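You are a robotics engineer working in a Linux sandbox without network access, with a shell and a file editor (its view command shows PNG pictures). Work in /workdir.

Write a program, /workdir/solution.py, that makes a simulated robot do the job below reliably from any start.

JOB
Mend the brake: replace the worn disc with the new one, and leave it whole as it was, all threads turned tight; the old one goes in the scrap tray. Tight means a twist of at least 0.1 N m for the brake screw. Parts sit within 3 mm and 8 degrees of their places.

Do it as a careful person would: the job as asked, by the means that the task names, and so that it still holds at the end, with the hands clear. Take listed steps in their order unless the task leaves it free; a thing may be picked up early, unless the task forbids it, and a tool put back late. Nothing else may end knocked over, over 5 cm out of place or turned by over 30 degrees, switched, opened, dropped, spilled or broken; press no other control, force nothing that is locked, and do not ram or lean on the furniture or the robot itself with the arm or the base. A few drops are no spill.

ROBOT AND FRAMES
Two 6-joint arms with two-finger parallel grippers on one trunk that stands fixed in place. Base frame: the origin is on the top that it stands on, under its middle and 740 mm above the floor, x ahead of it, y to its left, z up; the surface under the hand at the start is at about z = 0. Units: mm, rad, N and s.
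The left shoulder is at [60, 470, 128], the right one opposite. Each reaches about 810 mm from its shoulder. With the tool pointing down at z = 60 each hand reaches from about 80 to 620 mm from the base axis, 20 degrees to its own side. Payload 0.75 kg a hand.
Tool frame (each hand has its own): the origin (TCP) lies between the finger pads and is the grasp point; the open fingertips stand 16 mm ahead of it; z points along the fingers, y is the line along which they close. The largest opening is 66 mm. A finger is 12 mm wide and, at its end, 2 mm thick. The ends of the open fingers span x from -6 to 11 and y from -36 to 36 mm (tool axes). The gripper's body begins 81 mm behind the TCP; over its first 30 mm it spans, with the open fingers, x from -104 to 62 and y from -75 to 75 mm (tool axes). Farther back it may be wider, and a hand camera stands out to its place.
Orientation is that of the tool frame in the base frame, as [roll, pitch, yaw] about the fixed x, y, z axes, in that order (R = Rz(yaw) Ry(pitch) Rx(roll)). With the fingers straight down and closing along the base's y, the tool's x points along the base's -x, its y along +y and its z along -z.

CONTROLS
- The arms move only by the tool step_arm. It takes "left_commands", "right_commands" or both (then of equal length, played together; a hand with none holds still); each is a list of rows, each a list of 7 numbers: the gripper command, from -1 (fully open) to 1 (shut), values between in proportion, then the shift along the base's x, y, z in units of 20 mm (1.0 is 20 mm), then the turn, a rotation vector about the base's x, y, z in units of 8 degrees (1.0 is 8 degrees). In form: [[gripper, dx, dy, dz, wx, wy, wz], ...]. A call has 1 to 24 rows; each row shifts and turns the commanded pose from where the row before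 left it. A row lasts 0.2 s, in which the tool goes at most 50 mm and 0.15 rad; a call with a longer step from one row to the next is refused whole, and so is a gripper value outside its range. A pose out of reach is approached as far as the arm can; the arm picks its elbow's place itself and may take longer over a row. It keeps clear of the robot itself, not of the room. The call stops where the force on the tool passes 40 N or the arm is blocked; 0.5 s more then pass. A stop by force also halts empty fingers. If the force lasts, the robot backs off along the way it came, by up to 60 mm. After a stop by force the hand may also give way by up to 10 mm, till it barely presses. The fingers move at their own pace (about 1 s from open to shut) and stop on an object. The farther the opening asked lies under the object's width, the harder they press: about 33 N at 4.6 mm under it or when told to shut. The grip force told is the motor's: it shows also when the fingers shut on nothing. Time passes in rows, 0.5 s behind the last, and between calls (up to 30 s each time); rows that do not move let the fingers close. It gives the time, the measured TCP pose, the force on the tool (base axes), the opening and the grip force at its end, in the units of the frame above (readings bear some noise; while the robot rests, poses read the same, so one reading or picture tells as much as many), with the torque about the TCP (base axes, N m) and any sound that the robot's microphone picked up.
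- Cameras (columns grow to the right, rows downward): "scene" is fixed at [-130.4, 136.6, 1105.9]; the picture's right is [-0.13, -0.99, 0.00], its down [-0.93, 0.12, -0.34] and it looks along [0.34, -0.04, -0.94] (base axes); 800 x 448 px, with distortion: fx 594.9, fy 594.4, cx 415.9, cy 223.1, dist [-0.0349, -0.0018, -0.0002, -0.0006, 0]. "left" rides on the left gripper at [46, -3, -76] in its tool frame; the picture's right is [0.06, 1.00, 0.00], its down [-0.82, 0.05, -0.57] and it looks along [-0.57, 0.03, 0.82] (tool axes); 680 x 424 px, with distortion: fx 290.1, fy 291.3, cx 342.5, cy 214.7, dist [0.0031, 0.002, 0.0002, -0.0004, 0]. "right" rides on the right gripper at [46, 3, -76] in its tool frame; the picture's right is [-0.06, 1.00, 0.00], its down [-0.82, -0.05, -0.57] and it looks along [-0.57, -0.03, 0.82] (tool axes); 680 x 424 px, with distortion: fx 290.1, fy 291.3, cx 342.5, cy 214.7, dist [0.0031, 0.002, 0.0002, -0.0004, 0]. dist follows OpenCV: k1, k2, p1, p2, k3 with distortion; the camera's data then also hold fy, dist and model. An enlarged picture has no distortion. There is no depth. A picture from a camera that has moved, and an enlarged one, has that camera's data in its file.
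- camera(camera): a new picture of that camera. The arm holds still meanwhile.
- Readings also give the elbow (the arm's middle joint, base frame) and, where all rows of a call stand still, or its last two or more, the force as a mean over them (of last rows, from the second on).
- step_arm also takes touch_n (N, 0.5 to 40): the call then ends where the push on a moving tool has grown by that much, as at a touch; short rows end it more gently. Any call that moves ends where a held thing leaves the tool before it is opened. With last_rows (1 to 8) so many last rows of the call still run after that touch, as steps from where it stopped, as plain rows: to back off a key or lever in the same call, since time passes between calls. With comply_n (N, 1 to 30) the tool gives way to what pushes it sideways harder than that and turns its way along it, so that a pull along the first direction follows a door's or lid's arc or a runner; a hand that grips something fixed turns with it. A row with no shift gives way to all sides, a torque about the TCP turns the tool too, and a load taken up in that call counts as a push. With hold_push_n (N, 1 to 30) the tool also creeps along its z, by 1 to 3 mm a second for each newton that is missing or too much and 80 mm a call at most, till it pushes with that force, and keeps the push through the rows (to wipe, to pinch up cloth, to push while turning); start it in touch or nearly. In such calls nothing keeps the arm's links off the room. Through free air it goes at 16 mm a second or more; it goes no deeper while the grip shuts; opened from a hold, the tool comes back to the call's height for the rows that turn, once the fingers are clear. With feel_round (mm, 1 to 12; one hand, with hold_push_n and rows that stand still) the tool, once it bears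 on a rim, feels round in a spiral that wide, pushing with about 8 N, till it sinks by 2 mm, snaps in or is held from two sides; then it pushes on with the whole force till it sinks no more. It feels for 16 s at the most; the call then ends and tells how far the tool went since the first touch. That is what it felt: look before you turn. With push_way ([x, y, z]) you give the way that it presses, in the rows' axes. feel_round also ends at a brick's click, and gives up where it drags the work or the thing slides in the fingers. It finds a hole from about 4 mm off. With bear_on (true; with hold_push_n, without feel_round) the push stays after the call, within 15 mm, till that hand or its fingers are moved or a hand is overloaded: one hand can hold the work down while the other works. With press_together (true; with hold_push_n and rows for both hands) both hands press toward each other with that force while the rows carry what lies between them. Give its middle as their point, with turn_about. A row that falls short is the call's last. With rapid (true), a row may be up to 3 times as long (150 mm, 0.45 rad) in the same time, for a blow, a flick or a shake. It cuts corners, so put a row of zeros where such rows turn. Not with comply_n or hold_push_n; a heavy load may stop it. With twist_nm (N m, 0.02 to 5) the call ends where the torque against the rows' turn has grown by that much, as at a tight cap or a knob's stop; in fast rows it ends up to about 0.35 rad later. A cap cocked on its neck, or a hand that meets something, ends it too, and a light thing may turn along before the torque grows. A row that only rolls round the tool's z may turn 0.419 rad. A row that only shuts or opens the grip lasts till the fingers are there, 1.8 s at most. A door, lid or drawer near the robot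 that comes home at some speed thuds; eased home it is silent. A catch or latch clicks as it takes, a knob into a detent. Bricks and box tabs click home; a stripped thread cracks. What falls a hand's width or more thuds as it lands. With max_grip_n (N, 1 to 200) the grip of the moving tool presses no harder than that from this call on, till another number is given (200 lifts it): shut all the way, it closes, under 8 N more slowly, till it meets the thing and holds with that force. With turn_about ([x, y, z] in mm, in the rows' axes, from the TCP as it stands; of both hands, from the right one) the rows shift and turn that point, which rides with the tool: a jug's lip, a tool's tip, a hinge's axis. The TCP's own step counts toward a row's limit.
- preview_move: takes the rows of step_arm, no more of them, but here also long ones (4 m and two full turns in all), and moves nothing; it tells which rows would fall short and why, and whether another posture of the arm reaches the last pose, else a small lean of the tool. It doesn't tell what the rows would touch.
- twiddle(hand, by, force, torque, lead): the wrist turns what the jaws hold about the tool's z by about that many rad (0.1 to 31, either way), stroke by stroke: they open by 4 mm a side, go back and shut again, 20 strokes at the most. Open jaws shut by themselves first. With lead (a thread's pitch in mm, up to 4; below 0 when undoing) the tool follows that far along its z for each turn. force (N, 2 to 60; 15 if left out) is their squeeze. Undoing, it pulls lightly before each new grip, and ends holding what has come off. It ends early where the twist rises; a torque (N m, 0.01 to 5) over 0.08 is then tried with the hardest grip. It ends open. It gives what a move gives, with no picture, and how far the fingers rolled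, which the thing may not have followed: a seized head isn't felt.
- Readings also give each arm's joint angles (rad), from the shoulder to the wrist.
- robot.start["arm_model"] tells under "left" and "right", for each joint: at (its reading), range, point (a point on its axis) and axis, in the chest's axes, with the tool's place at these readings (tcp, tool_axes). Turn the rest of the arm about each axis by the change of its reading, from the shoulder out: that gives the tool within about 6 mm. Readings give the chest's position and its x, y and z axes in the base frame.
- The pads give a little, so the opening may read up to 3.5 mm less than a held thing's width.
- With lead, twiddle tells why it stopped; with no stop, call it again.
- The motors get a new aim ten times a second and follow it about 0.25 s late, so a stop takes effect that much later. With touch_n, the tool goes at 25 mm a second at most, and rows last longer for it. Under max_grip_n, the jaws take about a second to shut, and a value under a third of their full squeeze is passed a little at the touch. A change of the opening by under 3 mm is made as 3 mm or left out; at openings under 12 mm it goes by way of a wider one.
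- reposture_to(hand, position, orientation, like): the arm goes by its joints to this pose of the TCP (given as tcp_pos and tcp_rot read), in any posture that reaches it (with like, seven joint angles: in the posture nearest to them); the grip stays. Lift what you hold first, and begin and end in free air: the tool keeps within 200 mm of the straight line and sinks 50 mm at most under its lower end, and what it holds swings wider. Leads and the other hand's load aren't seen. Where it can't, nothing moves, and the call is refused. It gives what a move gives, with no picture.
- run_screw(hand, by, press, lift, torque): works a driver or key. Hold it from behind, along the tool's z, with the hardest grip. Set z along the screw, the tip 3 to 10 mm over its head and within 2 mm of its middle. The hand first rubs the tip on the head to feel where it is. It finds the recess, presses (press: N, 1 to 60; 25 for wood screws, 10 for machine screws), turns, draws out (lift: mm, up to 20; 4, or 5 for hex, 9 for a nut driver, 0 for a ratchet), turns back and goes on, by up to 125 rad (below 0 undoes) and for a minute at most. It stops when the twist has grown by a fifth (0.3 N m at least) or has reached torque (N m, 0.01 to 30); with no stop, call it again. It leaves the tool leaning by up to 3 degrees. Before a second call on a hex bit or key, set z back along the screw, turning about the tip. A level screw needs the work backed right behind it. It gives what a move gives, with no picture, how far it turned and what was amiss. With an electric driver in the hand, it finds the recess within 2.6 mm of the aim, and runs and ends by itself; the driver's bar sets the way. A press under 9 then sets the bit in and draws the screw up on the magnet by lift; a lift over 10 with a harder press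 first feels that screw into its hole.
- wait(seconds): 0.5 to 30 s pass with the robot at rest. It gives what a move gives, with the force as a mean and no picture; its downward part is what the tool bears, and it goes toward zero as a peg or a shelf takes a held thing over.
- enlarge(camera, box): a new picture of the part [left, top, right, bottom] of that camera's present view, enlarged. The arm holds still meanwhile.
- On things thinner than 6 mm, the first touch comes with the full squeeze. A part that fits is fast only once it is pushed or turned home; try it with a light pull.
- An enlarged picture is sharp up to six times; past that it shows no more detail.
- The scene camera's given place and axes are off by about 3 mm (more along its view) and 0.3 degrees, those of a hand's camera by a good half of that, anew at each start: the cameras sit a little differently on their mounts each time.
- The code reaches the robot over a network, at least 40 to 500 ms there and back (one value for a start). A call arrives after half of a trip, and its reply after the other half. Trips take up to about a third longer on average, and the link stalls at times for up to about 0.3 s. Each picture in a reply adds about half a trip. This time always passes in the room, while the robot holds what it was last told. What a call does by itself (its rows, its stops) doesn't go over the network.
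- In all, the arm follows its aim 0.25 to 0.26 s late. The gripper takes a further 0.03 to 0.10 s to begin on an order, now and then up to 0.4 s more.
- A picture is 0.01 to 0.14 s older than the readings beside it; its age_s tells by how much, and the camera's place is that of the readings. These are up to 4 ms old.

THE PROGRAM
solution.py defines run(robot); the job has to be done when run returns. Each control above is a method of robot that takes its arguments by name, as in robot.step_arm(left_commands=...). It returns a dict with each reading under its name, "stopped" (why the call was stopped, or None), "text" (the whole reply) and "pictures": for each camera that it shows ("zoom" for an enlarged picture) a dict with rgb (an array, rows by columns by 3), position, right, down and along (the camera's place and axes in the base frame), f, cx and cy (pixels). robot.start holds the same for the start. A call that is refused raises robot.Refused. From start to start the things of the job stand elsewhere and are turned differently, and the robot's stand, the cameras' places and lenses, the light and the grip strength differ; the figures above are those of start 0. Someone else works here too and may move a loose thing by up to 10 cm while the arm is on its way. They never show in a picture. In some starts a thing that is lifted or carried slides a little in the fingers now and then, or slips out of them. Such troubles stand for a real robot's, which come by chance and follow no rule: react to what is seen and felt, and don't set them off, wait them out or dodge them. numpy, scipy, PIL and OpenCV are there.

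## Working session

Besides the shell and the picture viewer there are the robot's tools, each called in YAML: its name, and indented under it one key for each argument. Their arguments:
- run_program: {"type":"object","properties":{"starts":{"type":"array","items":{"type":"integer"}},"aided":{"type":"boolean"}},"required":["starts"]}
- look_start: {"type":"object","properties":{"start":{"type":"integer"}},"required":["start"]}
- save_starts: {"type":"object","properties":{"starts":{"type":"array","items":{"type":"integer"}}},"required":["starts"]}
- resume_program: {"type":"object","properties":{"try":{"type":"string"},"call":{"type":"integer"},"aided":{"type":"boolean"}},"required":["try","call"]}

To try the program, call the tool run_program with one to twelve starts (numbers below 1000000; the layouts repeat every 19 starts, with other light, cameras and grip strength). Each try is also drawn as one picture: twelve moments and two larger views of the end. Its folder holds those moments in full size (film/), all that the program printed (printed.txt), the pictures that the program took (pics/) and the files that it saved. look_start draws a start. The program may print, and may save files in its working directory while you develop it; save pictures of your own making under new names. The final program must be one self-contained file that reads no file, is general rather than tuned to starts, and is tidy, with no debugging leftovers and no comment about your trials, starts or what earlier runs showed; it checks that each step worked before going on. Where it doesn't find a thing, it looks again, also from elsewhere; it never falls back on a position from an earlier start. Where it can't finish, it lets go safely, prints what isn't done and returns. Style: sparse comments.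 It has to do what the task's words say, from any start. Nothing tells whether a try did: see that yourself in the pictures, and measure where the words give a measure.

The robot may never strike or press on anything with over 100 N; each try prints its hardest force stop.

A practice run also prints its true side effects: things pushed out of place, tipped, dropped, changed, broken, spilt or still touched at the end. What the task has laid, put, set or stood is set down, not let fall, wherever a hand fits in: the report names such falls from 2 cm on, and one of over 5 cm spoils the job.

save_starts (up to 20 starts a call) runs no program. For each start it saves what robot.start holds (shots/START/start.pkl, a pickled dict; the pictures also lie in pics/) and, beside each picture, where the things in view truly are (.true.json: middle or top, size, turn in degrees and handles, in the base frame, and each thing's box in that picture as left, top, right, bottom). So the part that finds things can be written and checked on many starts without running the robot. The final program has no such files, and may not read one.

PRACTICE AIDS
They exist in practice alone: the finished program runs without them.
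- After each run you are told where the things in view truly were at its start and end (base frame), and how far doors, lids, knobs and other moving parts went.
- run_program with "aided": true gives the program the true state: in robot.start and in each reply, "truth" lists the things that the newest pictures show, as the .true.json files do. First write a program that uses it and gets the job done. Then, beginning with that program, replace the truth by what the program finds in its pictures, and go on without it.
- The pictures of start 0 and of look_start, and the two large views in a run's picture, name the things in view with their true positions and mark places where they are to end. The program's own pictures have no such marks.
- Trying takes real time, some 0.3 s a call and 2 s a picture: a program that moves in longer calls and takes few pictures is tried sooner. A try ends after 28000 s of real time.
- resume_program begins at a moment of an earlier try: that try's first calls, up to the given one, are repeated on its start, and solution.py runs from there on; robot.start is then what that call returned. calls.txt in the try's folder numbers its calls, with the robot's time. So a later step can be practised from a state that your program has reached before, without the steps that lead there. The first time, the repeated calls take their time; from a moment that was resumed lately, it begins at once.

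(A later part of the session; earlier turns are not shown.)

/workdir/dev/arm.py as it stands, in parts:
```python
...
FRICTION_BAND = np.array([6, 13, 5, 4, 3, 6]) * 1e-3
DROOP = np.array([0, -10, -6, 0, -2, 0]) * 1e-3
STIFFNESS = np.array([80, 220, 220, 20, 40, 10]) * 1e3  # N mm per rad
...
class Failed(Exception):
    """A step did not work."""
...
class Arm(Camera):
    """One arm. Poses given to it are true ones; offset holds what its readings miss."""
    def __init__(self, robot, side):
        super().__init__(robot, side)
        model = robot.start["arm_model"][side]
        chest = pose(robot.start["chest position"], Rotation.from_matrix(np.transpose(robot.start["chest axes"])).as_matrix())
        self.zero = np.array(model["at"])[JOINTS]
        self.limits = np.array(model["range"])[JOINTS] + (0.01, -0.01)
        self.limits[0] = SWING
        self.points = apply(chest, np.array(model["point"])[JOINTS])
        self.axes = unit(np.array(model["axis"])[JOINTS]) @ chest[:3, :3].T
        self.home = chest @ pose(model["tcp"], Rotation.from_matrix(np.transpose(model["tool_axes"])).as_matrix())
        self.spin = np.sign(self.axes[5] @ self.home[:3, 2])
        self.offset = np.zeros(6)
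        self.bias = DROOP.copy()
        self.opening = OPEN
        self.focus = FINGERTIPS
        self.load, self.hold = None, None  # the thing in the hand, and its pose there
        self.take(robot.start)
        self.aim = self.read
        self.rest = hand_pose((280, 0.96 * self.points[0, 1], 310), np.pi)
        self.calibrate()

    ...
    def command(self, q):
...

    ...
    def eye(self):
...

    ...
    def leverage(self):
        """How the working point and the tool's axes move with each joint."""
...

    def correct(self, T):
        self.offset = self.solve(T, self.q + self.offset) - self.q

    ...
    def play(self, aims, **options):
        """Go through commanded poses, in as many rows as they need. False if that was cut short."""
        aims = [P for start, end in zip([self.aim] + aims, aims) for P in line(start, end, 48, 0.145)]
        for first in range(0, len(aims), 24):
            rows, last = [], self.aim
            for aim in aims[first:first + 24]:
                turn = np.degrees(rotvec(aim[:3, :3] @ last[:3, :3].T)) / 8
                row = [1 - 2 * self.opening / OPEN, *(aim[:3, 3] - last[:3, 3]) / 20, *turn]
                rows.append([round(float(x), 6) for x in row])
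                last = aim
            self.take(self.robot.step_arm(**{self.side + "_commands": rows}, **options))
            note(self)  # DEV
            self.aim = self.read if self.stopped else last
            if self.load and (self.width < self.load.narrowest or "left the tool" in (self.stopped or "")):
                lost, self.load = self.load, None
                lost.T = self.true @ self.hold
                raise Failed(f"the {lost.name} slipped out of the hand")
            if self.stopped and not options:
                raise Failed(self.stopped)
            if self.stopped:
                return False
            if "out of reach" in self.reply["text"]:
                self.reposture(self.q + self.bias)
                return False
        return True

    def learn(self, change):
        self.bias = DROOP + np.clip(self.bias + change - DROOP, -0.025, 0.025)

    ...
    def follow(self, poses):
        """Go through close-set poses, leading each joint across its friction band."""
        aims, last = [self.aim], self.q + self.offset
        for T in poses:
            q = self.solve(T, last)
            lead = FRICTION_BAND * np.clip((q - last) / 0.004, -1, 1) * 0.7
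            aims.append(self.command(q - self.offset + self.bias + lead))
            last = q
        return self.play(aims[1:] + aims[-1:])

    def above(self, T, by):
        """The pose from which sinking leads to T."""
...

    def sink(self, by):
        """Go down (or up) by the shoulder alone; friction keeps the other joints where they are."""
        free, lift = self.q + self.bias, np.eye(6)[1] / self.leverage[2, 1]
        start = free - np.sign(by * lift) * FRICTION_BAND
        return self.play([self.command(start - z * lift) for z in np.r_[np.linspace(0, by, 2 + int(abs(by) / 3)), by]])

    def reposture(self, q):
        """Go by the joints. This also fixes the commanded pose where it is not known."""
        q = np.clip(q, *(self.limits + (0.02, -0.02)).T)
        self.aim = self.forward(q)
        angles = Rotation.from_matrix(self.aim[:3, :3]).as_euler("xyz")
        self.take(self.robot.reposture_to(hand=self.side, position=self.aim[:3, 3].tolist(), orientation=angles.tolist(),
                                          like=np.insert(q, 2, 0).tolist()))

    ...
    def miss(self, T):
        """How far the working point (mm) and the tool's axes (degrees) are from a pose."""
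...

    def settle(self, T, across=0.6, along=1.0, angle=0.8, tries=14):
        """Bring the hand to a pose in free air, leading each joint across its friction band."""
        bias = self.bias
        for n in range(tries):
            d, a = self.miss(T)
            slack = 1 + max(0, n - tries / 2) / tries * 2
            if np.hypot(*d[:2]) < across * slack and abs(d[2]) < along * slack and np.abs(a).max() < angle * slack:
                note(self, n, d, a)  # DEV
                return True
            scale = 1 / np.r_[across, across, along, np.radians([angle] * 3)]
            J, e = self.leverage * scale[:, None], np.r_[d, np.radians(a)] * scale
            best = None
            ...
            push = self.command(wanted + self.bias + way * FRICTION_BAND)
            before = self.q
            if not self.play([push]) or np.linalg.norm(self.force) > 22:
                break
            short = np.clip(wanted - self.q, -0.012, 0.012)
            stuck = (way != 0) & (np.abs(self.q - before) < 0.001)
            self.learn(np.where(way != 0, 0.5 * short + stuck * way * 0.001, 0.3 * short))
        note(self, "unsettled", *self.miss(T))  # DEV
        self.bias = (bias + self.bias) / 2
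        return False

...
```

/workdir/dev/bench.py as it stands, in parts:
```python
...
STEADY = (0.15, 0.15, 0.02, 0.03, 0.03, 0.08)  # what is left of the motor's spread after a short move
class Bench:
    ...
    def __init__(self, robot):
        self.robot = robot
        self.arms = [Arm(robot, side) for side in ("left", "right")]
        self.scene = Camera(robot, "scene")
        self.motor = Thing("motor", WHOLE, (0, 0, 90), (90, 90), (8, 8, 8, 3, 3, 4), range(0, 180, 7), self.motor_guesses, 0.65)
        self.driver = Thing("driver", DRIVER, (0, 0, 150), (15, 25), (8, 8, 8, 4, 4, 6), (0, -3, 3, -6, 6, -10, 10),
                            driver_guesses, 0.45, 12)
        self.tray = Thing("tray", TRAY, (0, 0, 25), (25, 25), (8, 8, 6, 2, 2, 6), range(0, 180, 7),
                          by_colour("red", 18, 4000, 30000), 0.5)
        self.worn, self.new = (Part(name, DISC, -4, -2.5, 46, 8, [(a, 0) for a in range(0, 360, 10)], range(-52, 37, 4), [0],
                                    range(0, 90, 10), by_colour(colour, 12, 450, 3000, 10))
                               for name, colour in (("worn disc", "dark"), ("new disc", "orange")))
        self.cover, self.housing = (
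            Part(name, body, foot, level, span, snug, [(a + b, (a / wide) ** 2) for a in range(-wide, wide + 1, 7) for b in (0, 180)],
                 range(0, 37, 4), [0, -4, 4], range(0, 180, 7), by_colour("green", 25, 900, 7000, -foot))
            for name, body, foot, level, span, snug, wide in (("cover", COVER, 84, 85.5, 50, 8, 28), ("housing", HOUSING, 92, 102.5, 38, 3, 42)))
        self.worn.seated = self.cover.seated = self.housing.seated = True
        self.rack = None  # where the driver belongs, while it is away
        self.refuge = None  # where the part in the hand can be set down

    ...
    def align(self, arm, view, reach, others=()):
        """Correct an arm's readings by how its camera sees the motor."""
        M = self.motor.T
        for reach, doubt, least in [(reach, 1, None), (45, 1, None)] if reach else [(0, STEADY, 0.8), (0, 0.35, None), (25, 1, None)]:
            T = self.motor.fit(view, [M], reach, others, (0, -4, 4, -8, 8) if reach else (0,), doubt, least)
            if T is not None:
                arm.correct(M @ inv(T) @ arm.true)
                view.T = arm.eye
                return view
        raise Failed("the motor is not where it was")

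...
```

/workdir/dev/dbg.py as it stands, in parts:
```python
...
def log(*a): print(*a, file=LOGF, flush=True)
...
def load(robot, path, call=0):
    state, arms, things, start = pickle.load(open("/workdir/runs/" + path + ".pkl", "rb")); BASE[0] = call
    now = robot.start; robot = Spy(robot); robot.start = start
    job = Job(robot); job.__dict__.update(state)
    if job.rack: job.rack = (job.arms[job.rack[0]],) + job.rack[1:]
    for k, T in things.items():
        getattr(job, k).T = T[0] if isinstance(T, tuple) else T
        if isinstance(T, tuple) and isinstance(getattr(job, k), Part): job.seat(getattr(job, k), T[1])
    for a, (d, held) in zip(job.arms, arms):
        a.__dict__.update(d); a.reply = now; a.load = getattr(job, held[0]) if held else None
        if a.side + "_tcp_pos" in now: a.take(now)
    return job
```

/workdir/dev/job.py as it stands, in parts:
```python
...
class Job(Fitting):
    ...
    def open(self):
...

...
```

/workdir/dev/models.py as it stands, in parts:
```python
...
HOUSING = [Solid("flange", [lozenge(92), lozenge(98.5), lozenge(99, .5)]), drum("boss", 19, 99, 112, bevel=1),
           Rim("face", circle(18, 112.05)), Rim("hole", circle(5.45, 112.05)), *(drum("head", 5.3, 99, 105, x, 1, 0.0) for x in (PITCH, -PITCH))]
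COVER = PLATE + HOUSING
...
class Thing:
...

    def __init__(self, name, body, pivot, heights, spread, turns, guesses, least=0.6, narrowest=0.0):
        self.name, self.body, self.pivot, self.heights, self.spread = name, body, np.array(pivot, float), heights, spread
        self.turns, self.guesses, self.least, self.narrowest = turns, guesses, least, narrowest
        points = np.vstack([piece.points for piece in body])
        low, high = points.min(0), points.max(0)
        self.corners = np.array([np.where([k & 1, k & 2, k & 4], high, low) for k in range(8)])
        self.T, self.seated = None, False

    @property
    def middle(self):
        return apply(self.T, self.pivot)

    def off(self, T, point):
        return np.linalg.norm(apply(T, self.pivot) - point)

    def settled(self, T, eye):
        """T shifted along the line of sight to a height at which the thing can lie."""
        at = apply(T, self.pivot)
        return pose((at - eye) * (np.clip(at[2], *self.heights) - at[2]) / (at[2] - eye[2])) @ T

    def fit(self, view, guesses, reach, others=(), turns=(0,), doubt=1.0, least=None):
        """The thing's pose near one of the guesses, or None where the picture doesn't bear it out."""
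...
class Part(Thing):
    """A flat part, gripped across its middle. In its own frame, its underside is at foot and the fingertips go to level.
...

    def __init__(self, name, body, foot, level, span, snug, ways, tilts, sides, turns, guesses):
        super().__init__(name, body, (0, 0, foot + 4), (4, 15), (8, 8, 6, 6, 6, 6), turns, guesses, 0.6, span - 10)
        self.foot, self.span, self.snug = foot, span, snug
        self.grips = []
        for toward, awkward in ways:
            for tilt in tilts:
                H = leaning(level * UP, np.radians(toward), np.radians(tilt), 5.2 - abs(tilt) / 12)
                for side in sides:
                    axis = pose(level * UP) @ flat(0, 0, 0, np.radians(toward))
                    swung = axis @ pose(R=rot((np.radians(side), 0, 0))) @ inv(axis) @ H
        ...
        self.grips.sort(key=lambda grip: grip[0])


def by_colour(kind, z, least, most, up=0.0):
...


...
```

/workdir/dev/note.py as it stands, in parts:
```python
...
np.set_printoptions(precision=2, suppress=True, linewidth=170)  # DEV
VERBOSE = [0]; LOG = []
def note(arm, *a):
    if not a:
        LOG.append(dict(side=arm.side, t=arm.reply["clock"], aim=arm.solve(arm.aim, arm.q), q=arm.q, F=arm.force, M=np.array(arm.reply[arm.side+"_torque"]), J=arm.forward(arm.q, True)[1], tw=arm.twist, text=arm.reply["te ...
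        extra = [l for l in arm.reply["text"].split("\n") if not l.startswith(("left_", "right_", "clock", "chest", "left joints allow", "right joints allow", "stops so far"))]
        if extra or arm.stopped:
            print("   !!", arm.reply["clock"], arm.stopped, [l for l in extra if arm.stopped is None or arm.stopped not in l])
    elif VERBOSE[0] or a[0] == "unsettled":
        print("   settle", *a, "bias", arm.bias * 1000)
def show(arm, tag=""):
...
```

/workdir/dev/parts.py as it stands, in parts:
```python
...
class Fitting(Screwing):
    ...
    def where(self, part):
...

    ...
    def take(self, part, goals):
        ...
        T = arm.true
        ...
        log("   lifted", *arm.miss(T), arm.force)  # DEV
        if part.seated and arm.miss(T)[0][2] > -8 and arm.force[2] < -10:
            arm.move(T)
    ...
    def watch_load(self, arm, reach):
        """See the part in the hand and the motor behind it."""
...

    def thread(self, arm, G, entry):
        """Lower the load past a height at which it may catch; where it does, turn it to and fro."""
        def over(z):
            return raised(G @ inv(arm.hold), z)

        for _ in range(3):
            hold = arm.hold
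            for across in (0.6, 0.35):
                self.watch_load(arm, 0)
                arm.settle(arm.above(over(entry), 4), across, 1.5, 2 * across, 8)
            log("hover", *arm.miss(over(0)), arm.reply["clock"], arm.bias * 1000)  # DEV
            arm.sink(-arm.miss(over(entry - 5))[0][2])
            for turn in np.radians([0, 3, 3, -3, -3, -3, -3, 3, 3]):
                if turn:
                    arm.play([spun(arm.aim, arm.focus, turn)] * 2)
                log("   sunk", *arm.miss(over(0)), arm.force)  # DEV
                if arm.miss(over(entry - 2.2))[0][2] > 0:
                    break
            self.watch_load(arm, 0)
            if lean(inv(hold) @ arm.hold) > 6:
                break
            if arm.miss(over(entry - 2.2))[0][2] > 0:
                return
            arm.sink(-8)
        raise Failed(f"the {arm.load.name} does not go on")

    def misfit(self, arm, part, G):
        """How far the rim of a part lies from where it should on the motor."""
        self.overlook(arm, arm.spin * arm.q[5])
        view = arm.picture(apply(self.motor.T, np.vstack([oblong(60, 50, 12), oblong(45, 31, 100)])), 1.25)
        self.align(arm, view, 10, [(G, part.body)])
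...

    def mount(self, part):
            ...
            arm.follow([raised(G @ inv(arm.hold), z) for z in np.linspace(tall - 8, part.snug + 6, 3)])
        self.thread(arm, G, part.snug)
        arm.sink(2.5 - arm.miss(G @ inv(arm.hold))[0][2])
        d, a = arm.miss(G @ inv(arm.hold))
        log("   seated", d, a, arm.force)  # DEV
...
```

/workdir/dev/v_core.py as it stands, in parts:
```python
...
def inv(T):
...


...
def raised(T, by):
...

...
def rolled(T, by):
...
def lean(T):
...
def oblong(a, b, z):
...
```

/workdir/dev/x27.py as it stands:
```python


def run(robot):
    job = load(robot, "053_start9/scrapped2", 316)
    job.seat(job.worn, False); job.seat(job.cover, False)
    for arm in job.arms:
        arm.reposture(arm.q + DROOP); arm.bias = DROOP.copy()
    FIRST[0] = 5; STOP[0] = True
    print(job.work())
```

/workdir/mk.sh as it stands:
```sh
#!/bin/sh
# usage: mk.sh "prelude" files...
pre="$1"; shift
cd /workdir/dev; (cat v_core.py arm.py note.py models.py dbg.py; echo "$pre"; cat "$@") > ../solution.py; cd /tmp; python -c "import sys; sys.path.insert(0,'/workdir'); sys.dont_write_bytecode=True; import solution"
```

```bash
cd /workdir/dev
python - <<'E'
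def sub(f, a, b, n=1):
    s = open(f).read(); assert s.count(a) >= 1, (f, a); open(f, "w").write(s.replace(a, b) if n == 0 else s.replace(a, b, n))
sub("arm.py", "        self.bias = DROOP.copy()\n", "        self.droop = DROOP\n")
sub("arm.py", '''    def correct(self, T):''', '''    @property
    def bias(self):
        """How far each joint's command has to lie from where it is to stay."""
        return self.droop + (self.load.weight * self.leverage[2] / STIFFNESS if self.load else 0)

    def correct(self, T):''')
sub("arm.py", "self.bias = DROOP + np.clip(self.bias + change - DROOP, -0.025, 0.025)", "self.droop = DROOP + np.clip(self.droop + change - DROOP, -0.025, 0.025)")
sub("arm.py", "        bias = self.bias\n", "        droop = self.droop\n")
sub("arm.py", "self.bias = (bias + self.bias) / 2", "self.droop = (droop + self.droop) / 2")
sub("arm.py", "        aims, last = [self.aim], self.q + self.offset\n", "        aims, last = [self.aim], self.q + self.offset\n")
sub("arm.py", '''    def reposture(self, q):''', '''    def lower(self, T):
        """Sink in steps so short that what is met bears only lightly. True once the hand is down at T."""
        stalls = 0
        while stalls < 2 and (height := -self.miss(T)[0][2]) > 0:
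            self.sink(min(height + 1.5, 4.5))
            note(self, "lower", self.miss(T)[0], self.force)  # DEV
            stalls += height + self.miss(T)[0][2] < 1
        return self.miss(T)[0][2] > -0.3

    def reposture(self, q):''')
sub("models.py", "least=0.6, narrowest=0.0):", "least=0.6, narrowest=0.0, weight=0.0):")
sub("models.py", "self.turns, self.guesses, self.least, self.narrowest = turns, guesses, least, narrowest", "self.turns, self.guesses, self.least, self.narrowest, self.weight = turns, guesses, least, narrowest, weight")
sub("models.py", "span, snug, ways,", "span, snug, weight, ways,")
sub("models.py", "0.6, span - 10)", "0.6, span - 10, weight)")
sub("bench.py", "driver_guesses, 0.45, 12)", "driver_guesses, 0.45, 12, 1.0)")
sub("bench.py", "-2.5, 46, 8, [", "-2.5, 46, 8, 0.7, [")
sub("bench.py", '''            Part(name, body, foot, level, span, snug, [(a + b, (a / wide) ** 2) for a in range(-wide, wide + 1, 7) for b in (0, 180)],
                 range(0, 37, 4), [0, -4, 4], range(0, 180, 7), by_colour("green", 25, 900, 7000, -foot))
            for name, body, foot, level, span, snug, wide in (("cover", COVER, 84, 85.5, 50, 8, 28), ("housing", HOUSING, 92, 102.5, 38, 3, 42)))''',
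'''            Part(name, body, foot, *measures, [(a + b, (a / wide) ** 2) for a in range(-wide, wide + 1, 7) for b in (0, 180)],
                 range(0, 37, 4), [0, -4, 4], range(0, 180, 7), by_colour("green", 25, 900, 7000, -foot))
            for name, body, foot, *measures, wide in (("cover", COVER, 84, 85.5, 50, 8, 4.5, 28),
                                                      ("housing", HOUSING, 92, 102.5, 38, 4, 2.8, 42)))''')
sub("bench.py", "(0, STEADY, 0.8)", "(0, STEADY, 0.75)")
sub("bench.py", "self.motor_guesses, 0.65)", "self.motor_guesses, 0.6)")
sub("bench.py", "oblong(60, 50, 12), oblong(45, 31, 100)", "oblong(60, 50, 14), oblong(46, 31, 100)")
s = open("parts.py").read()
a, b = s.index("    def thread(self"), s.index("    def misfit(self")
s = s[:a] + '''    def thread(self, arm, G, entry):
        """Lower the load past a height at which it may catch; at the close fit, roll it to and fro if it does."""
        def over(z):
            return raised(G @ inv(arm.hold), z)

        for _ in range(3):
            hold = arm.hold
            for across in (0.6, 0.35):
                self.watch_load(arm, 0)
                arm.settle(arm.above(over(entry), 3), across, 1.2, 2 * across, 8)
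            log("hover", *arm.miss(over(0)), arm.reply["clock"], arm.bias * 1000)  # DEV
            down = arm.lower(over(entry - 2.5))
            for turn in np.radians([3, 3, -3, -3, -3, -3, 3, 3] * (entry == arm.load.snug)):
                if not down:
                    arm.play([rolled(arm.aim, turn)] * 2)
                    log("   rolled", *arm.miss(over(0)), arm.force)  # DEV
                    down = arm.miss(over(entry - 2.2))[0][2] > 0
            self.watch_load(arm, 0)
            log("   sunk", *arm.miss(over(0)), arm.force)  # DEV
            if lean(inv(hold) @ arm.hold) > 6:
                break
            if arm.miss(over(entry - 1.8))[0][2] > 0:
                return
            arm.sink(-6)
        raise Failed(f"the {arm.load.name} does not go on")

''' + s[b:]
open("parts.py", "w").write(s)
sub("parts.py", '''        arm.sink(2.5 - arm.miss(G @ inv(arm.hold))[0][2])
''', '''        arm.lower(raised(G @ inv(arm.hold), -1.5))
''')
sub("parts.py", "oblong(60, 50, 12), oblong(45, 31, 100)", "oblong(60, 50, 14), oblong(46, 31, 100)")
sub("parts.py", '''        if part.seated and arm.miss(T)[0][2] > -8 and arm.force[2] < -10:''', '''        if part.seated and arm.miss(T)[0][2] > -7 and arm.force[2] < -11:''')
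sub("note.py", '''        extra = [l''', '''        d = LOG[-1]; print(d["side"][0], "%.1f" % d["t"], "c-q", (d["aim"] - d["q"]) * 1000, "q", np.round(d["q"] * 1000, 1), "bias", arm.bias * 1000, "F", d["F"], "tip", d["tip"], "w", d["w"], file=MOVES, flush=True)
        extra = [l''')
sub("note.py", '''    elif VERBOSE[0] or a[0] == "unsettled":
        print("   settle", *a, "bias", arm.bias * 1000)''', '''    elif VERBOSE[0] or a[0] in ("unsettled", "lower"):
        log("      ", *a)''')
sub("note.py", "VERBOSE = [0]; LOG = []", 'VERBOSE = [0]; LOG = []; MOVES = open("moves.txt", "w")')
sub("dbg.py", "a.__dict__.update(d);", "d.pop('bias', 0); a.__dict__.update(d);")
sub("x27.py", "; arm.bias = DROOP.copy()", "")
E
cd ..; ./mk.sh "" bench.py screws.py parts.py job.py x27.py; grep -n "bias" dev/screws.py dev/parts.py dev/job.py dev/bench.py | grep -v DEV
```

```text
dev/screws.py:234:        J, free, height = arm.leverage[:3], arm.q + arm.bias, self.tip_from(arm, head)[2]
```

resume_program:
  try: "053_start9"
  call: 316
  aided: true

```text
start 9: the program crashed; ended at 606 s after 34 calls; force stops 0; side effects: br disc is still touched; picture: runs/058_start9/film.png
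truly, at the start (base frame, mm): joint motor middle [171.0, -14.0, 52.0], turned -129.0 degrees; new disc middle [82.0, 196.0, 13.0], turned 149.0 degrees; pressure plate middle [171.0, -14.0, 88.0], turned -129.0 degrees; green magnet housing middle [171.0, -14.0, 102.0], turned -129.0 degrees; brake screw middle [192.0, 13.0, 96.0], turned -129.0 degrees; brake screw middle [149.0, -40.0, 96.0], turned -129.0 degrees; worn disc middle [171.0, -14.0, 80.0], turned -129.0 degrees; scrap tray top [132.0, -247.0, 4.0], turned -94.0 degrees; brake leaflet middle [446.0, -2.0, 133.0], turned -82.0 degrees; scrap tray middle [132.0, -247.0, 15.0], turned -94.0 degrees; cross screwdriver middle [224.0, 246.0, 24.0], turned -85.0 degrees; repair board middle [145.0, 239.0, 9.0], turned -85.0 degrees
truly, at the end (base frame, mm): joint motor middle [171.0, -14.0, 52.0], turned -129.0 degrees; new disc middle [171.0, -14.0, 104.0], turned -130.0 degrees; pressure plate middle [153.0, 230.0, 13.0], turned -129.0 degrees; green magnet housing middle [153.0, 230.0, 27.0], turned -130.0 degrees; brake screw middle [175.0, 256.0, 21.0], turned 128.0 degrees; brake screw middle [131.0, 204.0, 21.0], turned 147.0 degrees; worn disc middle [130.0, -241.0, 8.0], turned -94.0 degrees; scrap tray top [129.0, -242.0, 4.0], turned -93.0 degrees; scrap tray middle [129.0, -242.0, 15.0], turned -93.0 degrees; brake leaflet middle [446.0, -2.0, 133.0], turned -82.0 degrees; repair board middle [145.0, 239.0, 9.0], turned -85.0 degrees; cross screwdriver middle [225.0, 244.0, 24.0], turned -85.0 degrees
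Traceback (most recent call last):
  File "solution.py", line 1779, in run
    print(job.work())
          ~~~~~~~~^^
  File "solution.py", line 1725, in work
    step()
    ~~~~^^
  File "solution.py", line 1652, in <lambda>
    ("fitting the new disc", lambda: self.mount(self.new), [self.new]),
                                     ~~~~~~~~~~^^^^^^^^^^
  File "solution.py", line 1623, in mount
    self.thread(arm, G, tall)
    ~~~~~~~~~~~^^^^^^^^^^^^^^
  File "solution.py", line 1584, in thread
    for turn in np.radians([3, 3, -3, -3, -3, -3, 3, 3] * (entry == arm.load.snug)):
                           ~~~~~~~~~~~~~~~~~~~~~~~~~~~~~^~~~~~~~~~~~~~~~~~~~~~~~~~
TypeError: can't multiply sequence by non-int of type 'numpy.bool'
```

```bash
cd /workdir/dev; python - <<'E'
def sub(f, a, b, n=1):
    s = open(f).read(); assert s.count(a) >= 1, (f, a); open(f, "w").write(s.replace(a, b) if n == 0 else s.replace(a, b, n))
sub("parts.py", "for turn in np.radians([3, 3, -3, -3, -3, -3, 3, 3] * (entry == arm.load.snug)):\n                if not down:", "for turn in np.radians([3, 3, -3, -3, -3, -3, 3, 3]):\n                if not down and entry == arm.load.snug:")
E
cd ..; ./mk.sh "" bench.py screws.py parts.py job.py x27.py; cat runs/058_start9/log.txt | head -20;  cat runs/058_start9/moves.txt | tail -14
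```

```text
plan new disc 0.33 left lean 16 cam [-0.94  0.19  0.28] [170.77 -13.77  80.  ]
plan new disc 0.33 left lean 16 cam [-0.94  0.19  0.28] [170.77 -13.77  80.  ]
  fit new disc 1.00 133 [ 85.43 200.01  10.82] [-0.39  5.12 -0.22] [-1.48  0.28 -0.34]
  fit new disc 1.00 233 [ 84.97 200.29  11.52] [-0.46  0.28  0.7 ] [ 0.31 -0.28 -0.4 ]
take new disc [ 0.79 -0.38  1.23] [-0.79 -0.66  0.05] [0.3 0.9 1.2] 577.9
   gripped 44.8 [ 0.49 -1.02  1.05] [-0.95 -0.63  0.11] [-0.65  1.95  2.87]
   lifted [  0.62  -2.81 -11.54] [-0.47 -0.21  0.37] [-0.4  0.  -4. ]
  fit new disc 1.00 232 [ 84.63 204.36  51.26] [-0.1   1.06  0.3 ] [ 1.13 -0.7  -0.19]
  fit new disc 1.00 182 [220.73 -60.28 133.61] [0.03 0.08 0.06] [-1.05 -0.49 -0.09]
  fit motor 0.86 223 [168.98 -13.8   90.03] [-1.79 -0.03  0.03] [-0.76 -0.37  0.09]
  fit new disc 1.00 207 [170.87 -13.29 120.87] [-0.03  0.   -0.11] [ 0.71 -0.07  0.7 ]
  fit motor 0.86 337 [171.74 -13.75  90.17] [0.97 0.02 0.17] [ 0.35 -0.03 -0.11]
  fit new disc 1.00 198 [171.32 -13.7  110.53] [ 0.03 -0.01  0.06] [0.06 0.59 0.04]
  fit motor 0.89 381 [170.6  -13.81  89.62] [-0.17 -0.04 -0.38] [ 0.11 -0.02  0.11]
       unsettled [0.37 0.13 0.26] [ 0.93 -0.13 -0.13]
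hover [  0.33   0.26 -30.74] [ 1.26 -0.03 -0.13] 604.6 [  0.1  -18.26  -5.5    1.47  -1.26   3.05]
       lower [-0.48  0.01  1.37] [-1.4  2.6  1.5]
l 591.2 c-q [ -2.74 -17.09 -17.99   1.71   9.19   5.22] q [1179.   548.1 1081.5  212.9 1328.8 2388.5] bias [ -0.26 -15.03  -5.53   1.33   3.41   0.95] F [-4.4  9.4 -1.8] tip [221.38 -58.78 130.15] w 44.8
l 593.5 c-q [ -71.1   217.23 -400.93    0.69  163.66  -36.79] q [1245.9  322.3 1461.9  214.7 1166.1 2431.8] bias [ -0.26 -14.85  -5.51   1.31   3.43   0.95] F [ 3.4 -8.8  0.2] tip [171.58 -11.47 123.92] w 44.8
l 594.4 c-q [  5.8  -34.   -25.97  -3.18  30.35  18.22] q [1245.9  321.6 1486.7  219.3 1132.9 2417.1] bias [  0.25 -18.53  -5.39   1.31   1.83   0.09] F [ 0.6 -2.1  1.2] tip [171.49 -11.81 117.5 ] w 44.8
l 595.8 c-q [ -0.25 -17.14 -35.96   3.16  43.68  14.56] q [1246.4  320.9 1525.   223.2 1082.9 2397.6] bias [  0.25 -18.33  -4.     2.14  -0.79   0.57] F [ 0.8 -3.3  0.8] tip [170.5  -11.32 107.14] w 44.8
l 596.7 c-q [ -0.   -18.13  -1.47   8.89   0.93  -1.29] q [1246.1  321.4 1524.9  218.6 1076.3 2390.9] bias [  0.1  -18.12  -5.33   1.16  -1.8   -0.74] F [-0.3 -1.5  0.2] tip [171.99 -12.29 107.09] w 44.8
l 598.1 c-q [  0.78 -19.08  -4.92  -3.25  -4.16  -5.25] q [1245.7  321.9 1524.6  221.6 1075.7 2393.7] bias [  0.17 -18.28  -5.28   2.45  -1.79   1.43] F [ 0.3 -3.5  1.3] tip [171.92 -12.55 107.49] w 44.8
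l 599.0 c-q [ -0.09 -18.22  -6.13   2.34  -0.17   3.28] q [1246.4  321.4 1525.7  226.3 1074.6 2398.7] bias [  0.31 -18.41  -5.21   2.81  -1.62   1.82] F [ 0.3 -3.3  1. ] tip [170.77 -12.86 107.61] w 44.8
l 600.0 c-q [ -0.66 -18.76  -4.91   5.5    1.94   2.38] q [1246.7  322.2 1524.3  224.6 1076.7 2393.2] bias [  0.09 -18.26  -5.53   1.31  -0.29   0.34] F [ 0.3 -2.   0.3] tip [170.87 -12.74 107.49] w 44.8
l 600.9 c-q [  0.64 -18.63  -5.5   -0.85   2.38  -5.31] q [1245.9  321.8 1525.7  219.9 1072.  2394.5] bias [  0.02 -18.51  -5.12  -0.16  -0.93   1.17] F [ 1.9 -2.   0.8] tip [172.36 -12.88 107.31] w 44.8
l 601.8 c-q [  0.26 -17.5   -6.71  -5.17  -4.79   5.79] q [1246.4  321.2 1525.9  221.9 1080.6 2397.1] bias [  0.26 -18.37  -5.52   0.32   0.53   1.78] F [-0.4  0.1 -0.4] tip [170.98 -11.37 107.13] w 44.8
l 602.8 c-q [  1.01 -18.04  -5.82   2.81   8.78  10.53] q [1245.1  321.4 1526.   224.7 1070.5 2385.7] bias [  0.09 -18.21  -5.6    0.96  -1.91   1.  ] F [ 0.9 -3.6  0.1] tip [172.03 -13.32 107.64] w 44.8
l 603.7 c-q [  1.06 -18.51  -6.56  -0.82  -7.6   -2.17] q [1245.4  321.5 1526.9  223.7 1078.1 2392.2] bias [  0.48 -18.27  -5.61   0.13   0.54   5.63] F [ 0.1 -0.2 -1.7] tip [171.28 -11.59 106.85] w 44.8
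l 604.6 c-q [ -1.05 -18.2   -5.99   1.3    4.73   8.4 ] q [1246.6  321.3 1526.4  223.5 1074.5 2395.4] bias [  0.38 -18.3   -5.89   0.42  -0.64   5.63] F [ 0.6 -2.   0.4] tip [171.1  -12.55 107.29] w 44.8
l 606.2 c-q [ -0.61 -30.31  -7.28   4.09   0.56   3.48] q [1246.4  333.5 1528.3  220.  1070.2 2394.3] bias [  0.1  -18.26  -5.49   1.44  -1.22   3.05] F [-1.4  2.6  1.5] tip [171.91 -12.3  100.7 ] w 44.8
```

resume_program:
  try: "053_start9"
  call: 316
  aided: true

```text
start 9: the program crashed; ended at 629 s after 54 calls; force stops 0; side effects: br disc is still touched; picture: runs/059_start9/film.png
truly, at the start (base frame, mm): joint motor middle [171.0, -14.0, 52.0], turned -129.0 degrees; new disc middle [82.0, 196.0, 13.0], turned 149.0 degrees; pressure plate middle [171.0, -14.0, 88.0], turned -129.0 degrees; green magnet housing middle [171.0, -14.0, 102.0], turned -129.0 degrees; brake screw middle [192.0, 13.0, 96.0], turned -129.0 degrees; brake screw middle [149.0, -40.0, 96.0], turned -129.0 degrees; worn disc middle [171.0, -14.0, 80.0], turned -129.0 degrees; scrap tray top [132.0, -247.0, 4.0], turned -94.0 degrees; brake leaflet middle [446.0, -2.0, 133.0], turned -82.0 degrees; scrap tray middle [132.0, -247.0, 15.0], turned -94.0 degrees; cross screwdriver middle [224.0, 246.0, 24.0], turned -85.0 degrees; repair board middle [145.0, 239.0, 9.0], turned -85.0 degrees
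truly, at the end (base frame, mm): joint motor middle [171.0, -14.0, 52.0], turned -129.0 degrees; new disc middle [171.0, -15.0, 87.0], turned -124.0 degrees; pressure plate middle [153.0, 230.0, 13.0], turned -129.0 degrees; green magnet housing middle [153.0, 230.0, 27.0], turned -130.0 degrees; brake screw middle [175.0, 256.0, 21.0], turned 128.0 degrees; brake screw middle [131.0, 204.0, 21.0], turned 147.0 degrees; worn disc middle [130.0, -241.0, 8.0], turned -94.0 degrees; scrap tray top [129.0, -242.0, 4.0], turned -93.0 degrees; scrap tray middle [129.0, -242.0, 15.0], turned -93.0 degrees; brake leaflet middle [446.0, -2.0, 133.0], turned -82.0 degrees; repair board middle [145.0, 239.0, 9.0], turned -85.0 degrees; cross screwdriver middle [225.0, 244.0, 24.0], turned -85.0 degrees
fitting the new disc: the new disc does not reach its seat
Traceback (most recent call last):
  File "solution.py", line 1779, in run
    print(job.work())
          ~~~~~~~~^^
  File "solution.py", line 1725, in work
    step()
    ~~~~^^
  File "solution.py", line 1652, in <lambda>
    ("fitting the new disc", lambda: self.mount(self.new), [self.new]),
                                     ~~~~~~~~~~^^^^^^^^^^
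  File "solution.py", line 1631, in mount
    raise Failed(f"the {part.name} does not reach its seat")
<run_path>.Failed: the new disc does not reach its seat
```

```bash
cd /workdir; cat runs/059_start9/log.txt | sed -n 8,70p;  cat runs/059_start9/moves.txt | tail -30
```

```text
  fit new disc 1.00 232 [ 83.39 204.28  51.21] [-0.28  0.63 -0.05] [ 0.64 -0.59  0.44]
  fit new disc 1.00 185 [220.56 -60.82 133.78] [0.03 0.05 0.09] [-0.71 -0.52 -0.49]
  fit motor 0.88 231 [168.95 -13.08  90.31] [-1.82  0.7   0.31] [-0.75 -0.5   0.05]
  fit new disc 1.00 207 [170.73 -12.79 119.47] [ 0.    0.02 -0.1 ] [0.79 0.39 1.26]
  fit motor 0.88 354 [171.97 -14.3   89.57] [ 1.2  -0.52 -0.43] [0.34 0.   0.24]
  fit new disc 1.00 202 [170.56 -13.95 111.22] [-0.    0.01 -0.  ] [ 0.12 -0.06 -0.32]
  fit motor 0.87 382 [170.59 -13.67  89.93] [-0.18  0.1  -0.07] [ 0.16 -0.01 -0.26]
hover [  0.09   0.22 -31.29] [-0.16 -0.22 -0.01] 597.8 [  0.27 -18.44  -7.21  -0.17  -1.75   1.79]
       lower [-0.42  0.49 -0.29] [-1.7  1.7  1.7]
       lower [-0.51  0.78  2.21] [-0.4  0.2  1.3]
  fit new disc 1.00 195 [171.3  -14.63 103.29] [-0.01 -0.02 -0.  ] [ 0.02  0.12 -0.43]
  fit motor 0.89 383 [170.48 -13.8   90.09] [-0.29 -0.03  0.09] [0.02 0.03 0.02]
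   sunk [ -0.79   0.78 -23.2 ] [-0.66 -0.37  0.28] [-0.4  0.2  1.3]
  fit new disc 1.00 191 [172.95 -14.09  93.86] [0.02 0.01 0.03] [-0.21  0.06 -0.06]
  fit motor 0.90 430 [170.94 -13.71  89.99] [ 0.18  0.07 -0.01] [-0.    0.02 -0.03]
  fit new disc 1.00 188 [170.86 -13.64  90.35] [-0.   -0.01 -0.04] [ 0.4  -0.07 -0.2 ]
  fit motor 0.87 421 [170.2  -14.67  90.63] [-0.57 -0.89  0.63] [-0.03  0.08  0.1 ]
hover [ -0.45   0.27 -11.64] [-0.18 -0.46  0.34] 612.5 [  0.11 -22.26  -7.64   1.97  -3.33   1.48]
       lower [-0.64  1.36 -3.25] [-1.2  1.   1.2]
       lower [-0.64  1.62 -1.13] [-0.9  2.7  3. ]
       lower [-0.74  1.32 -0.93] [-1.1  4.   5.7]
       lower [-0.74  1.42 -0.93] [-0.2  2.4  6.7]
   rolled [-0.45  1.06 -6.3 ] [-0.16  0.08  2.76] [-1.1  6.   3.5]
   rolled [-0.46  0.79 -6.28] [0.05 0.92 5.73] [-1.5  6.4  3.7]
   rolled [-0.66  1.07 -6.12] [-0.03  0.29  3.21] [-1.5  4.2  3.5]
   rolled [-0.81  0.99 -5.9 ] [-0.42 -0.6   0.56] [-1.1  6.5  2.7]
   rolled [-0.58  1.01 -5.8 ] [-0.73 -1.4  -2.06] [-0.8  3.6  4.4]
   rolled [-0.67  0.73 -5.78] [-1.2  -2.35 -5.38] [-1.3  7.1  3.6]
  fit new disc 0.99 181 [171.63 -14.49  85.87] [0.03 0.08 0.1 ] [ 0.43 -1.36 -0.13]
  fit motor 0.91 443 [171.36 -13.07  89.71] [ 0.59  0.71 -0.29] [ 0.03 -0.08 -0.09]
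   sunk [-0.14  1.27 -6.17] [-2.46 -1.92 -5.31] [-1.3  7.1  3.6]
       lower [-0.01  1.26 -7.66] [-2.4  7.3  4. ]
       lower [-0.1   1.27 -7.67] [-1.9  5.6  4.9]
   seated [-0.1   1.27 -6.17] [-2.47 -2.14 -5.36] [-1.9  5.6  4.9]
TROUBLE fitting the new disc the new disc does not reach its seat 628.7
Traceback (most recent call last):
  File "solution.py", line 1725, in work
    step()
    ~~~~^^
  File "solution.py", line 1652, in <lambda>
    ("fitting the new disc", lambda: self.mount(self.new), [self.new]),
                                     ~~~~~~~~~~^^^^^^^^^^
  File "solution.py", line 1631, in mount
    raise Failed(f"the {part.name} does not reach its seat")
<run_path>.Failed: the new disc does not reach its seat
l 591.5 c-q [ -2.08 -18.72 -17.65   2.06   7.75   5.48] q [1178.9  557.  1063.7  212.1 1347.4 2382.1] bias [ -0.16 -16.85  -5.39   1.05   2.51   2.62] F [-3.1  6.6 -1.9] tip [221.4  -58.89 130.57] w 44.8
l 593.7 c-q [ -72.18  230.95 -416.17    3.48  174.34  -40.11] q [1246.9  318.7 1459.8  211.8 1172.9 2426.5] bias [ -0.16 -16.66  -5.38   1.03   2.49   2.61] F [ 3.9 -8.5 -0.2] tip [171.29 -11.37 125.84] w 44.8
l 594.7 c-q [  5.72 -31.73 -37.78  -6.11  42.5   19.21] q [1247.1  316.6 1497.2  214.8 1126.2 2415.4] bias [  0.34 -19.28  -4.96   1.     0.72   2.89] F [ 0.7 -3.6  0.2] tip [171.5  -10.92 116.32] w 44.8
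l 596.0 c-q [  0.11 -35.1   -4.02   6.98  13.38  19.65] q [1247.2  334.5 1496.6  213.9 1113.2 2392.4] bias [  0.29 -18.66  -7.27   1.47   2.04   2.82] F [-0.2 -0.5  1.8] tip [171.41 -12.64 108.72] w 44.8
l 596.9 c-q [  0.28  -5.6   -7.03   0.4  -10.37  -0.3 ] q [1247.1  335.4 1497.   208.6 1124.1 2389. ] bias [  0.27 -18.21  -7.09  -0.76   2.84   2.55] F [ 0.5 -1.  -0.8] tip [171.39 -10.06 107.48] w 44.8
l 597.8 c-q [  0.26 -18.98  -7.47  -6.41   6.1   -0.71] q [1247.2  335.3 1497.   212.8 1115.1 2395.7] bias [  0.29 -18.47  -7.19   0.51  -1.57   3.58] F [-0.2 -2.6  1.1] tip [171.4  -12.1  108.08] w 44.8
l 599.8 c-q [ -0.52 -29.99  -6.39   6.93  -2.44   3.46] q [1247.9  346.9 1496.2  209.  1112.6 2398.2] bias [  0.27 -18.44  -7.2   -0.2   -1.72   1.79] F [-1.7  1.7  1.7] tip [172.04 -12.43 102.67] w 44.8
l 601.1 c-q [  0.06 -11.87  -9.01   1.56   6.03  -0.04] q [1247.4  350.8 1498.8  211.  1107.3 2397.5] bias [  0.27 -18.45  -7.2   -0.2   -1.72   1.79] F [-0.4  0.2  1.3] tip [172.13 -12.72 100.17] w 44.8
l 603.0 c-q [  0.75  -5.91 -43.79  -0.34  51.27   3.23] q [1247.4  351.  1532.8  209.1 1059.6 2396.8] bias [  0.27 -18.45  -7.2   -0.26  -1.77   1.79] F [ 1.  -1.2  2.4] tip [173.78 -12.21  90.7 ] w 44.8
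l 604.4 c-q [  2.57 -24.93  -0.09  -1.76 -11.27   3.07] q [1248.   361.6 1533.5  214.7 1065.7 2390.9] bias [  0.27 -18.44  -7.18  -0.24  -1.7    1.78] F [-1.9  4.8 -0.1] tip [171.66 -10.95  85.17] w 44.8
l 605.3 c-q [ 0.53 -3.34 -7.92  0.92 11.35 -3.85] q [1247.2  355.  1533.5  221.4 1052.2 2387.5] bias [  0.09 -20.68  -7.41   1.75  -3.43   0.26] F [ 3.3 -8.3 -1.1] tip [172.22 -14.14  89.29] w 44.8
l 606.2 c-q [  0.03 -34.77  -7.4    6.75  -8.01  -4.55] q [1248.1  357.8 1533.5  216.2 1062.9 2387.9] bias [  0.35 -19.85  -7.41  -0.38   1.12   1.06] F [-0.7  1.4  0.7] tip [171.68 -11.74  87.23] w 44.8
l 607.7 c-q [-0.3  -7.83 -8.24 -4.6   3.95 -8.73] q [1247.8  357.8 1534.3  219.7 1061.6 2397.3] bias [  0.08 -20.34  -7.4    1.26   0.42   0.94] F [ 2.1 -3.3 -2.5] tip [171.83 -11.06  86.53] w 44.8
l 608.6 c-q [  0.73 -33.6   -8.26   3.45  -4.44   6.48] q [1247.4  355.9 1534.3  223.6 1060.2 2390.3] bias [  0.15 -22.41  -7.65   2.35  -1.22  -2.75] F [ 1.3 -3.1 -3. ] tip [171.51 -11.62  87.67] w 44.8
l 609.5 c-q [ -0.24 -35.66  -5.6    5.13  -0.79   1.57] q [1248.2  355.5 1532.3  223.9 1053.9 2378.8] bias [  0.27 -22.74  -7.67   1.87  -2.68  -3.38] F [ 0.3 -1.9 -0.7] tip [171.85 -13.54  88.86] w 44.8
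l 610.5 c-q [ -0.11 -22.03  -6.72   4.44  -9.97  -5.05] q [1247.8  355.2 1533.4  221.  1061.6 2383.7] bias [  0.04 -22.61  -7.04   1.79  -0.97   1.23] F [ 1.3  0.3 -1.8] tip [171.73 -11.52  88.16] w 44.8
l 611.4 c-q [  0.62 -22.09  -8.25  -2.56   0.47   1.  ] q [1247.6  355.  1533.5  221.5 1061.6 2396.7] bias [  0.16 -22.52  -7.38   1.86  -1.74   4.65] F [ 0.  -0.2 -1.3] tip [171.73 -11.52  88.26] w 44.8
l 612.5 c-q [  0.01 -21.64  -8.24   2.24  -3.02  11.7 ] q [1248.   354.3 1534.2  220.7 1057.  2388.7] bias [  0.21 -22.46  -7.4    1.7   -4.19   1.16] F [-0.5 -1.3 -0.5] tip [172.06 -12.18  88.5 ] w 44.8
l 614.0 c-q [ -0.29 -28.63  -7.67   1.42   0.35  -0.66] q [1248.1  361.2 1533.7  221.8 1051.2 2385.2] bias [  0.11 -22.26  -7.64   1.96  -3.32   1.48] F [-1.2  1.   1.2] tip [172.26 -13.27  85.62] w 44.8
l 615.6 c-q [ -0.28 -11.58  -6.98   0.6    4.42   3.77] q [1248.3  365.7 1533.6  222.  1049.3 2386.4] bias [  0.11 -22.26  -7.64   1.96  -3.31   1.48] F [-0.9  2.7  3. ] tip [172.25 -13.54  83.5 ] w 44.8
l 616.9 c-q [ 0.32 -4.17 -9.13  1.55 -0.44  0.96] q [1247.9  365.1 1535.2  222.2 1048.3 2385.7] bias [  0.11 -22.26  -7.64   1.96  -3.31   1.48] F [-1.1  4.   5.7] tip [172.36 -13.23  83.3 ] w 44.8
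l 618.3 c-q [ 0.47 -3.68 -8.79  1.78 -2.54  2.08] q [1248.   365.4 1534.7  222.2 1048.5 2385.8] bias [  0.11 -22.26  -7.64   1.96  -3.31   1.48] F [-0.2  2.4  6.7] tip [172.36 -13.33  83.3 ] w 44.8
l 619.4 c-q [ 0.35 -5.06 -6.73  0.87 -5.97 45.48] q [1247.7  365.8 1534.3  223.3 1051.  2341.7] bias [  0.11 -22.26  -7.63   1.97  -3.3    1.48] F [-1.1  6.   3.5] tip [172.13 -13.01  83.18] w 44.8
l 620.5 c-q [ 0.65 -5.78 -5.29  1.32 -8.82 46.9 ] q [1247.4  366.6 1532.9  222.9 1053.9 2287.9] bias [  0.11 -22.26  -7.63   1.97  -3.29   1.48] F [-1.5  6.4  3.7] tip [172.22 -12.78  83.16] w 44.8
l 621.6 c-q [  0.48  -4.48  -8.49   1.29  -3.09 -50.42] q [1247.5  365.3 1536.   223.  1048.2 2332.8] bias [  0.11 -22.26  -7.63   1.97  -3.31   1.48] F [-1.5  4.2  3.5] tip [172.36 -13.02  82.99] w 44.8
l 622.8 c-q [  1.24  -5.69  -7.17   0.16  -5.42 -45.89] q [1246.8  366.5 1534.7  224.1 1050.5 2380.7] bias [  0.11 -22.26  -7.63   1.97  -3.3    1.48] F [-1.1  6.5  2.7] tip [172.44 -12.9   82.78] w 44.8
l 623.9 c-q [  0.71  -5.72  -7.46  -0.03  -5.39 -42.04] q [1247.3  366.5 1535.   224.2 1050.4 2429.2] bias [  0.11 -22.26  -7.63   1.97  -3.3    1.48] F [-0.8  3.6  4.4] tip [172.13 -12.9   82.67] w 44.8
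l 625.3 c-q [  0.56  -5.62  -7.29   1.2   -7.   -51.36] q [1247.5  366.4 1534.9  223.  1052.  2490.9] bias [  0.11 -22.26  -7.63   1.96  -3.3    1.48] F [-1.3  7.1  3.6] tip [172.13 -12.57  82.66] w 44.8
l 627.2 c-q [ 1.11 -6.24 -6.41 -0.75 -8.61  2.44] q [1246.9  367.  1534.   224.9 1053.6 2489.5] bias [  0.11 -22.26  -7.63   1.98  -3.3    1.48] F [-2.4  7.3  4. ] tip [171.41 -13.28  82.94] w 44.8
l 628.7 c-q [ 1.67 -0.89 -6.89 -2.3  -4.88  3.22] q [1245.9  367.1 1534.1  227.2 1053.6 2489.2] bias [  0.11 -22.26  -7.63   1.99  -3.29   1.48] F [-1.9  5.6  4.9] tip [171.5  -13.29  82.94] w 44.8
```

```bash
cd /workdir/dev
python - <<'E'
def sub(f, a, b, n=1):
    s = open(f).read(); assert s.count(a) >= 1, (f, a); open(f, "w").write(s.replace(a, b) if n == 0 else s.replace(a, b, n))
sub("arm.py", '''            note(self)  # DEV
            self.aim = self.read if self.stopped else last
''', '''            self.aim = self.read if self.stopped else last
            note(self)  # DEV
''')
s = open("arm.py").read()
a, b = s.index("    def sink(self"), s.index("    def reposture(self")
s = s[:a] + '''    def sink(self, by, q=None):
        """Go down (or up) by the shoulder alone; friction keeps the other joints where they are, or at q."""
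        lift = np.eye(6)[1] / self.leverage[2, 1]
        start = np.where(lift, self.q, self.q if q is None else q) + self.bias - np.sign(by * lift) * FRICTION_BAND
        return self.play([self.command(start - z * lift) for z in np.r_[np.linspace(0, by, 2 + int(abs(by) / 3)), by]])

    def lower(self, T, step):
        """Sink in steps, which bound the push on whatever is met. True once the hand is down at T."""
        q, stalls = self.q, 0
        while stalls < 2 and (height := -self.miss(T)[0][2]) > 0:
            self.sink(step, q)
            note(self, "lower", self.miss(T)[0], self.force)  # DEV
            stalls += height + self.miss(T)[0][2] < 1
        return self.miss(T)[0][2] >= 0

''' + s[b:]
open("arm.py", "w").write(s)
s = open("parts.py").read()
a, b = s.index("    def thread(self"), s.index("    def misfit(self")
s = s[:a] + '''    def thread(self, arm, G, entry, tight):
        """Lower the load past a height at which it may catch. A tight fit is pushed harder, and rolled to and fro."""
        def over(z):
            return raised(G @ inv(arm.hold), z)

        def through():
            return arm.miss(over(entry - 3.2))[0][2] > 0

        for _ in range(4):
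            hold = arm.hold
            for across in (0.7, 0.4):
                self.watch_load(arm, 0)
                arm.settle(arm.above(over(entry), 3), across, 1.2, 2 * across, 8)
            log("hover", *arm.miss(over(0)), arm.reply["clock"], arm.bias * 1000)  # DEV
            arm.lower(over(entry - 3.5), 6.0 if tight else 3.8)
            for turn in np.radians([3, 3, -3, -3, -3, -3, 3, 3]):
                if tight and not through():
                    arm.play([rolled(arm.aim, turn)] * 2)
                    log("   rolled", *arm.miss(over(0)), arm.force)  # DEV
            self.watch_load(arm, 0)
            log("   sunk", *arm.miss(over(0)), arm.force)  # DEV
            if through():
                return
            if lean(inv(hold) @ arm.hold) > 6:
                break
            arm.sink(-6)
        raise Failed(f"the {arm.load.name} does not go on")

''' + s[b:]
open("parts.py", "w").write(s)
sub("parts.py", "self.thread(arm, G, tall)", "self.thread(arm, G, tall, False)")
sub("parts.py", "self.thread(arm, G, part.snug)", "self.thread(arm, G, part.snug, True)")
sub("parts.py", "arm.lower(raised(G @ inv(arm.hold), -1.5))", "arm.lower(raised(G @ inv(arm.hold), -1.0), 4.0)")
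sub("bench.py", "38, 4, 2.8, 42", "38, 5, 2.8, 42")
E
cd ..; ./mk.sh "" bench.py screws.py parts.py job.py x27.py
```

```text
(no output)
```

resume_program:
  try: "053_start9"
  call: 316
  aided: true

```text
start 9: the program crashed; ended at 616 s after 42 calls; force stops 0; side effects: none; picture: runs/060_start9/film.png
truly, at the start (base frame, mm): joint motor middle [171.0, -14.0, 52.0], turned -129.0 degrees; new disc middle [82.0, 196.0, 13.0], turned 149.0 degrees; pressure plate middle [171.0, -14.0, 88.0], turned -129.0 degrees; green magnet housing middle [171.0, -14.0, 102.0], turned -129.0 degrees; brake screw middle [192.0, 13.0, 96.0], turned -129.0 degrees; brake screw middle [149.0, -40.0, 96.0], turned -129.0 degrees; worn disc middle [171.0, -14.0, 80.0], turned -129.0 degrees; scrap tray top [132.0, -247.0, 4.0], turned -94.0 degrees; brake leaflet middle [446.0, -2.0, 133.0], turned -82.0 degrees; scrap tray middle [132.0, -247.0, 15.0], turned -94.0 degrees; cross screwdriver middle [224.0, 246.0, 24.0], turned -85.0 degrees; repair board middle [145.0, 239.0, 9.0], turned -85.0 degrees
truly, at the end (base frame, mm): joint motor middle [171.0, -14.0, 52.0], turned -129.0 degrees; new disc middle [171.0, -13.0, 80.0], turned -129.0 degrees; pressure plate middle [153.0, 230.0, 13.0], turned -129.0 degrees; green magnet housing middle [153.0, 230.0, 27.0], turned -130.0 degrees; brake screw middle [175.0, 256.0, 21.0], turned 128.0 degrees; brake screw middle [131.0, 204.0, 21.0], turned 147.0 degrees; worn disc middle [130.0, -241.0, 8.0], turned -94.0 degrees; scrap tray top [129.0, -242.0, 4.0], turned -93.0 degrees; brake leaflet middle [446.0, -2.0, 133.0], turned -82.0 degrees; scrap tray middle [129.0, -242.0, 15.0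], turned -93.0 degrees; repair board middle [145.0, 239.0, 9.0], turned -85.0 degrees; cross screwdriver middle [225.0, 244.0, 24.0], turned -85.0 degrees
fitting the new disc: a place is out of reach
Traceback (most recent call last):
  File "solution.py", line 1781, in run
    print(job.work())
          ~~~~~~~~^^
  File "solution.py", line 1727, in work
    step()
    ~~~~^^
  File "solution.py", line 1654, in <lambda>
    ("fitting the new disc", lambda: self.mount(self.new), [self.new]),
                                     ~~~~~~~~~~^^^^^^^^^^
  File "solution.py", line 1635, in mount
    misfit = self.misfit(arm, part, G)
  File "solution.py", line 1602, in misfit
    self.overlook(arm, arm.spin * arm.q[5])
    ~~~~~~~~~~~~~^^^^^^^^^^^^^^^^^^^^^^^^^^
  File "solution.py", line 1048, in overlook
    self.go(arm, arm.stance(self.motor.middle + 22 * UP, np.array([-25, 0, 100]), roll, 0.05))
    ~~~~~~~^^^^^^^^^^^^^^^^^^^^^^^^^^^^^^^^^^^^^^^^^^^^^^^^^^^^^^^^^^^^^^^^^^^^^^^^^^^^^^^^^^^
  File "solution.py", line 1030, in go
    arm.travel(T, level)
    ~~~~~~~~~~^^^^^^^^^^
  File "solution.py", line 695, in travel
    aims, route = [self.aim], self.route(T, level)
                              ~~~~~~~~~~^^^^^^^^^^
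  File "solution.py", line 689, in route
    raise Failed("a place is out of reach")
<run_path>.Failed: a place is out of reach
```

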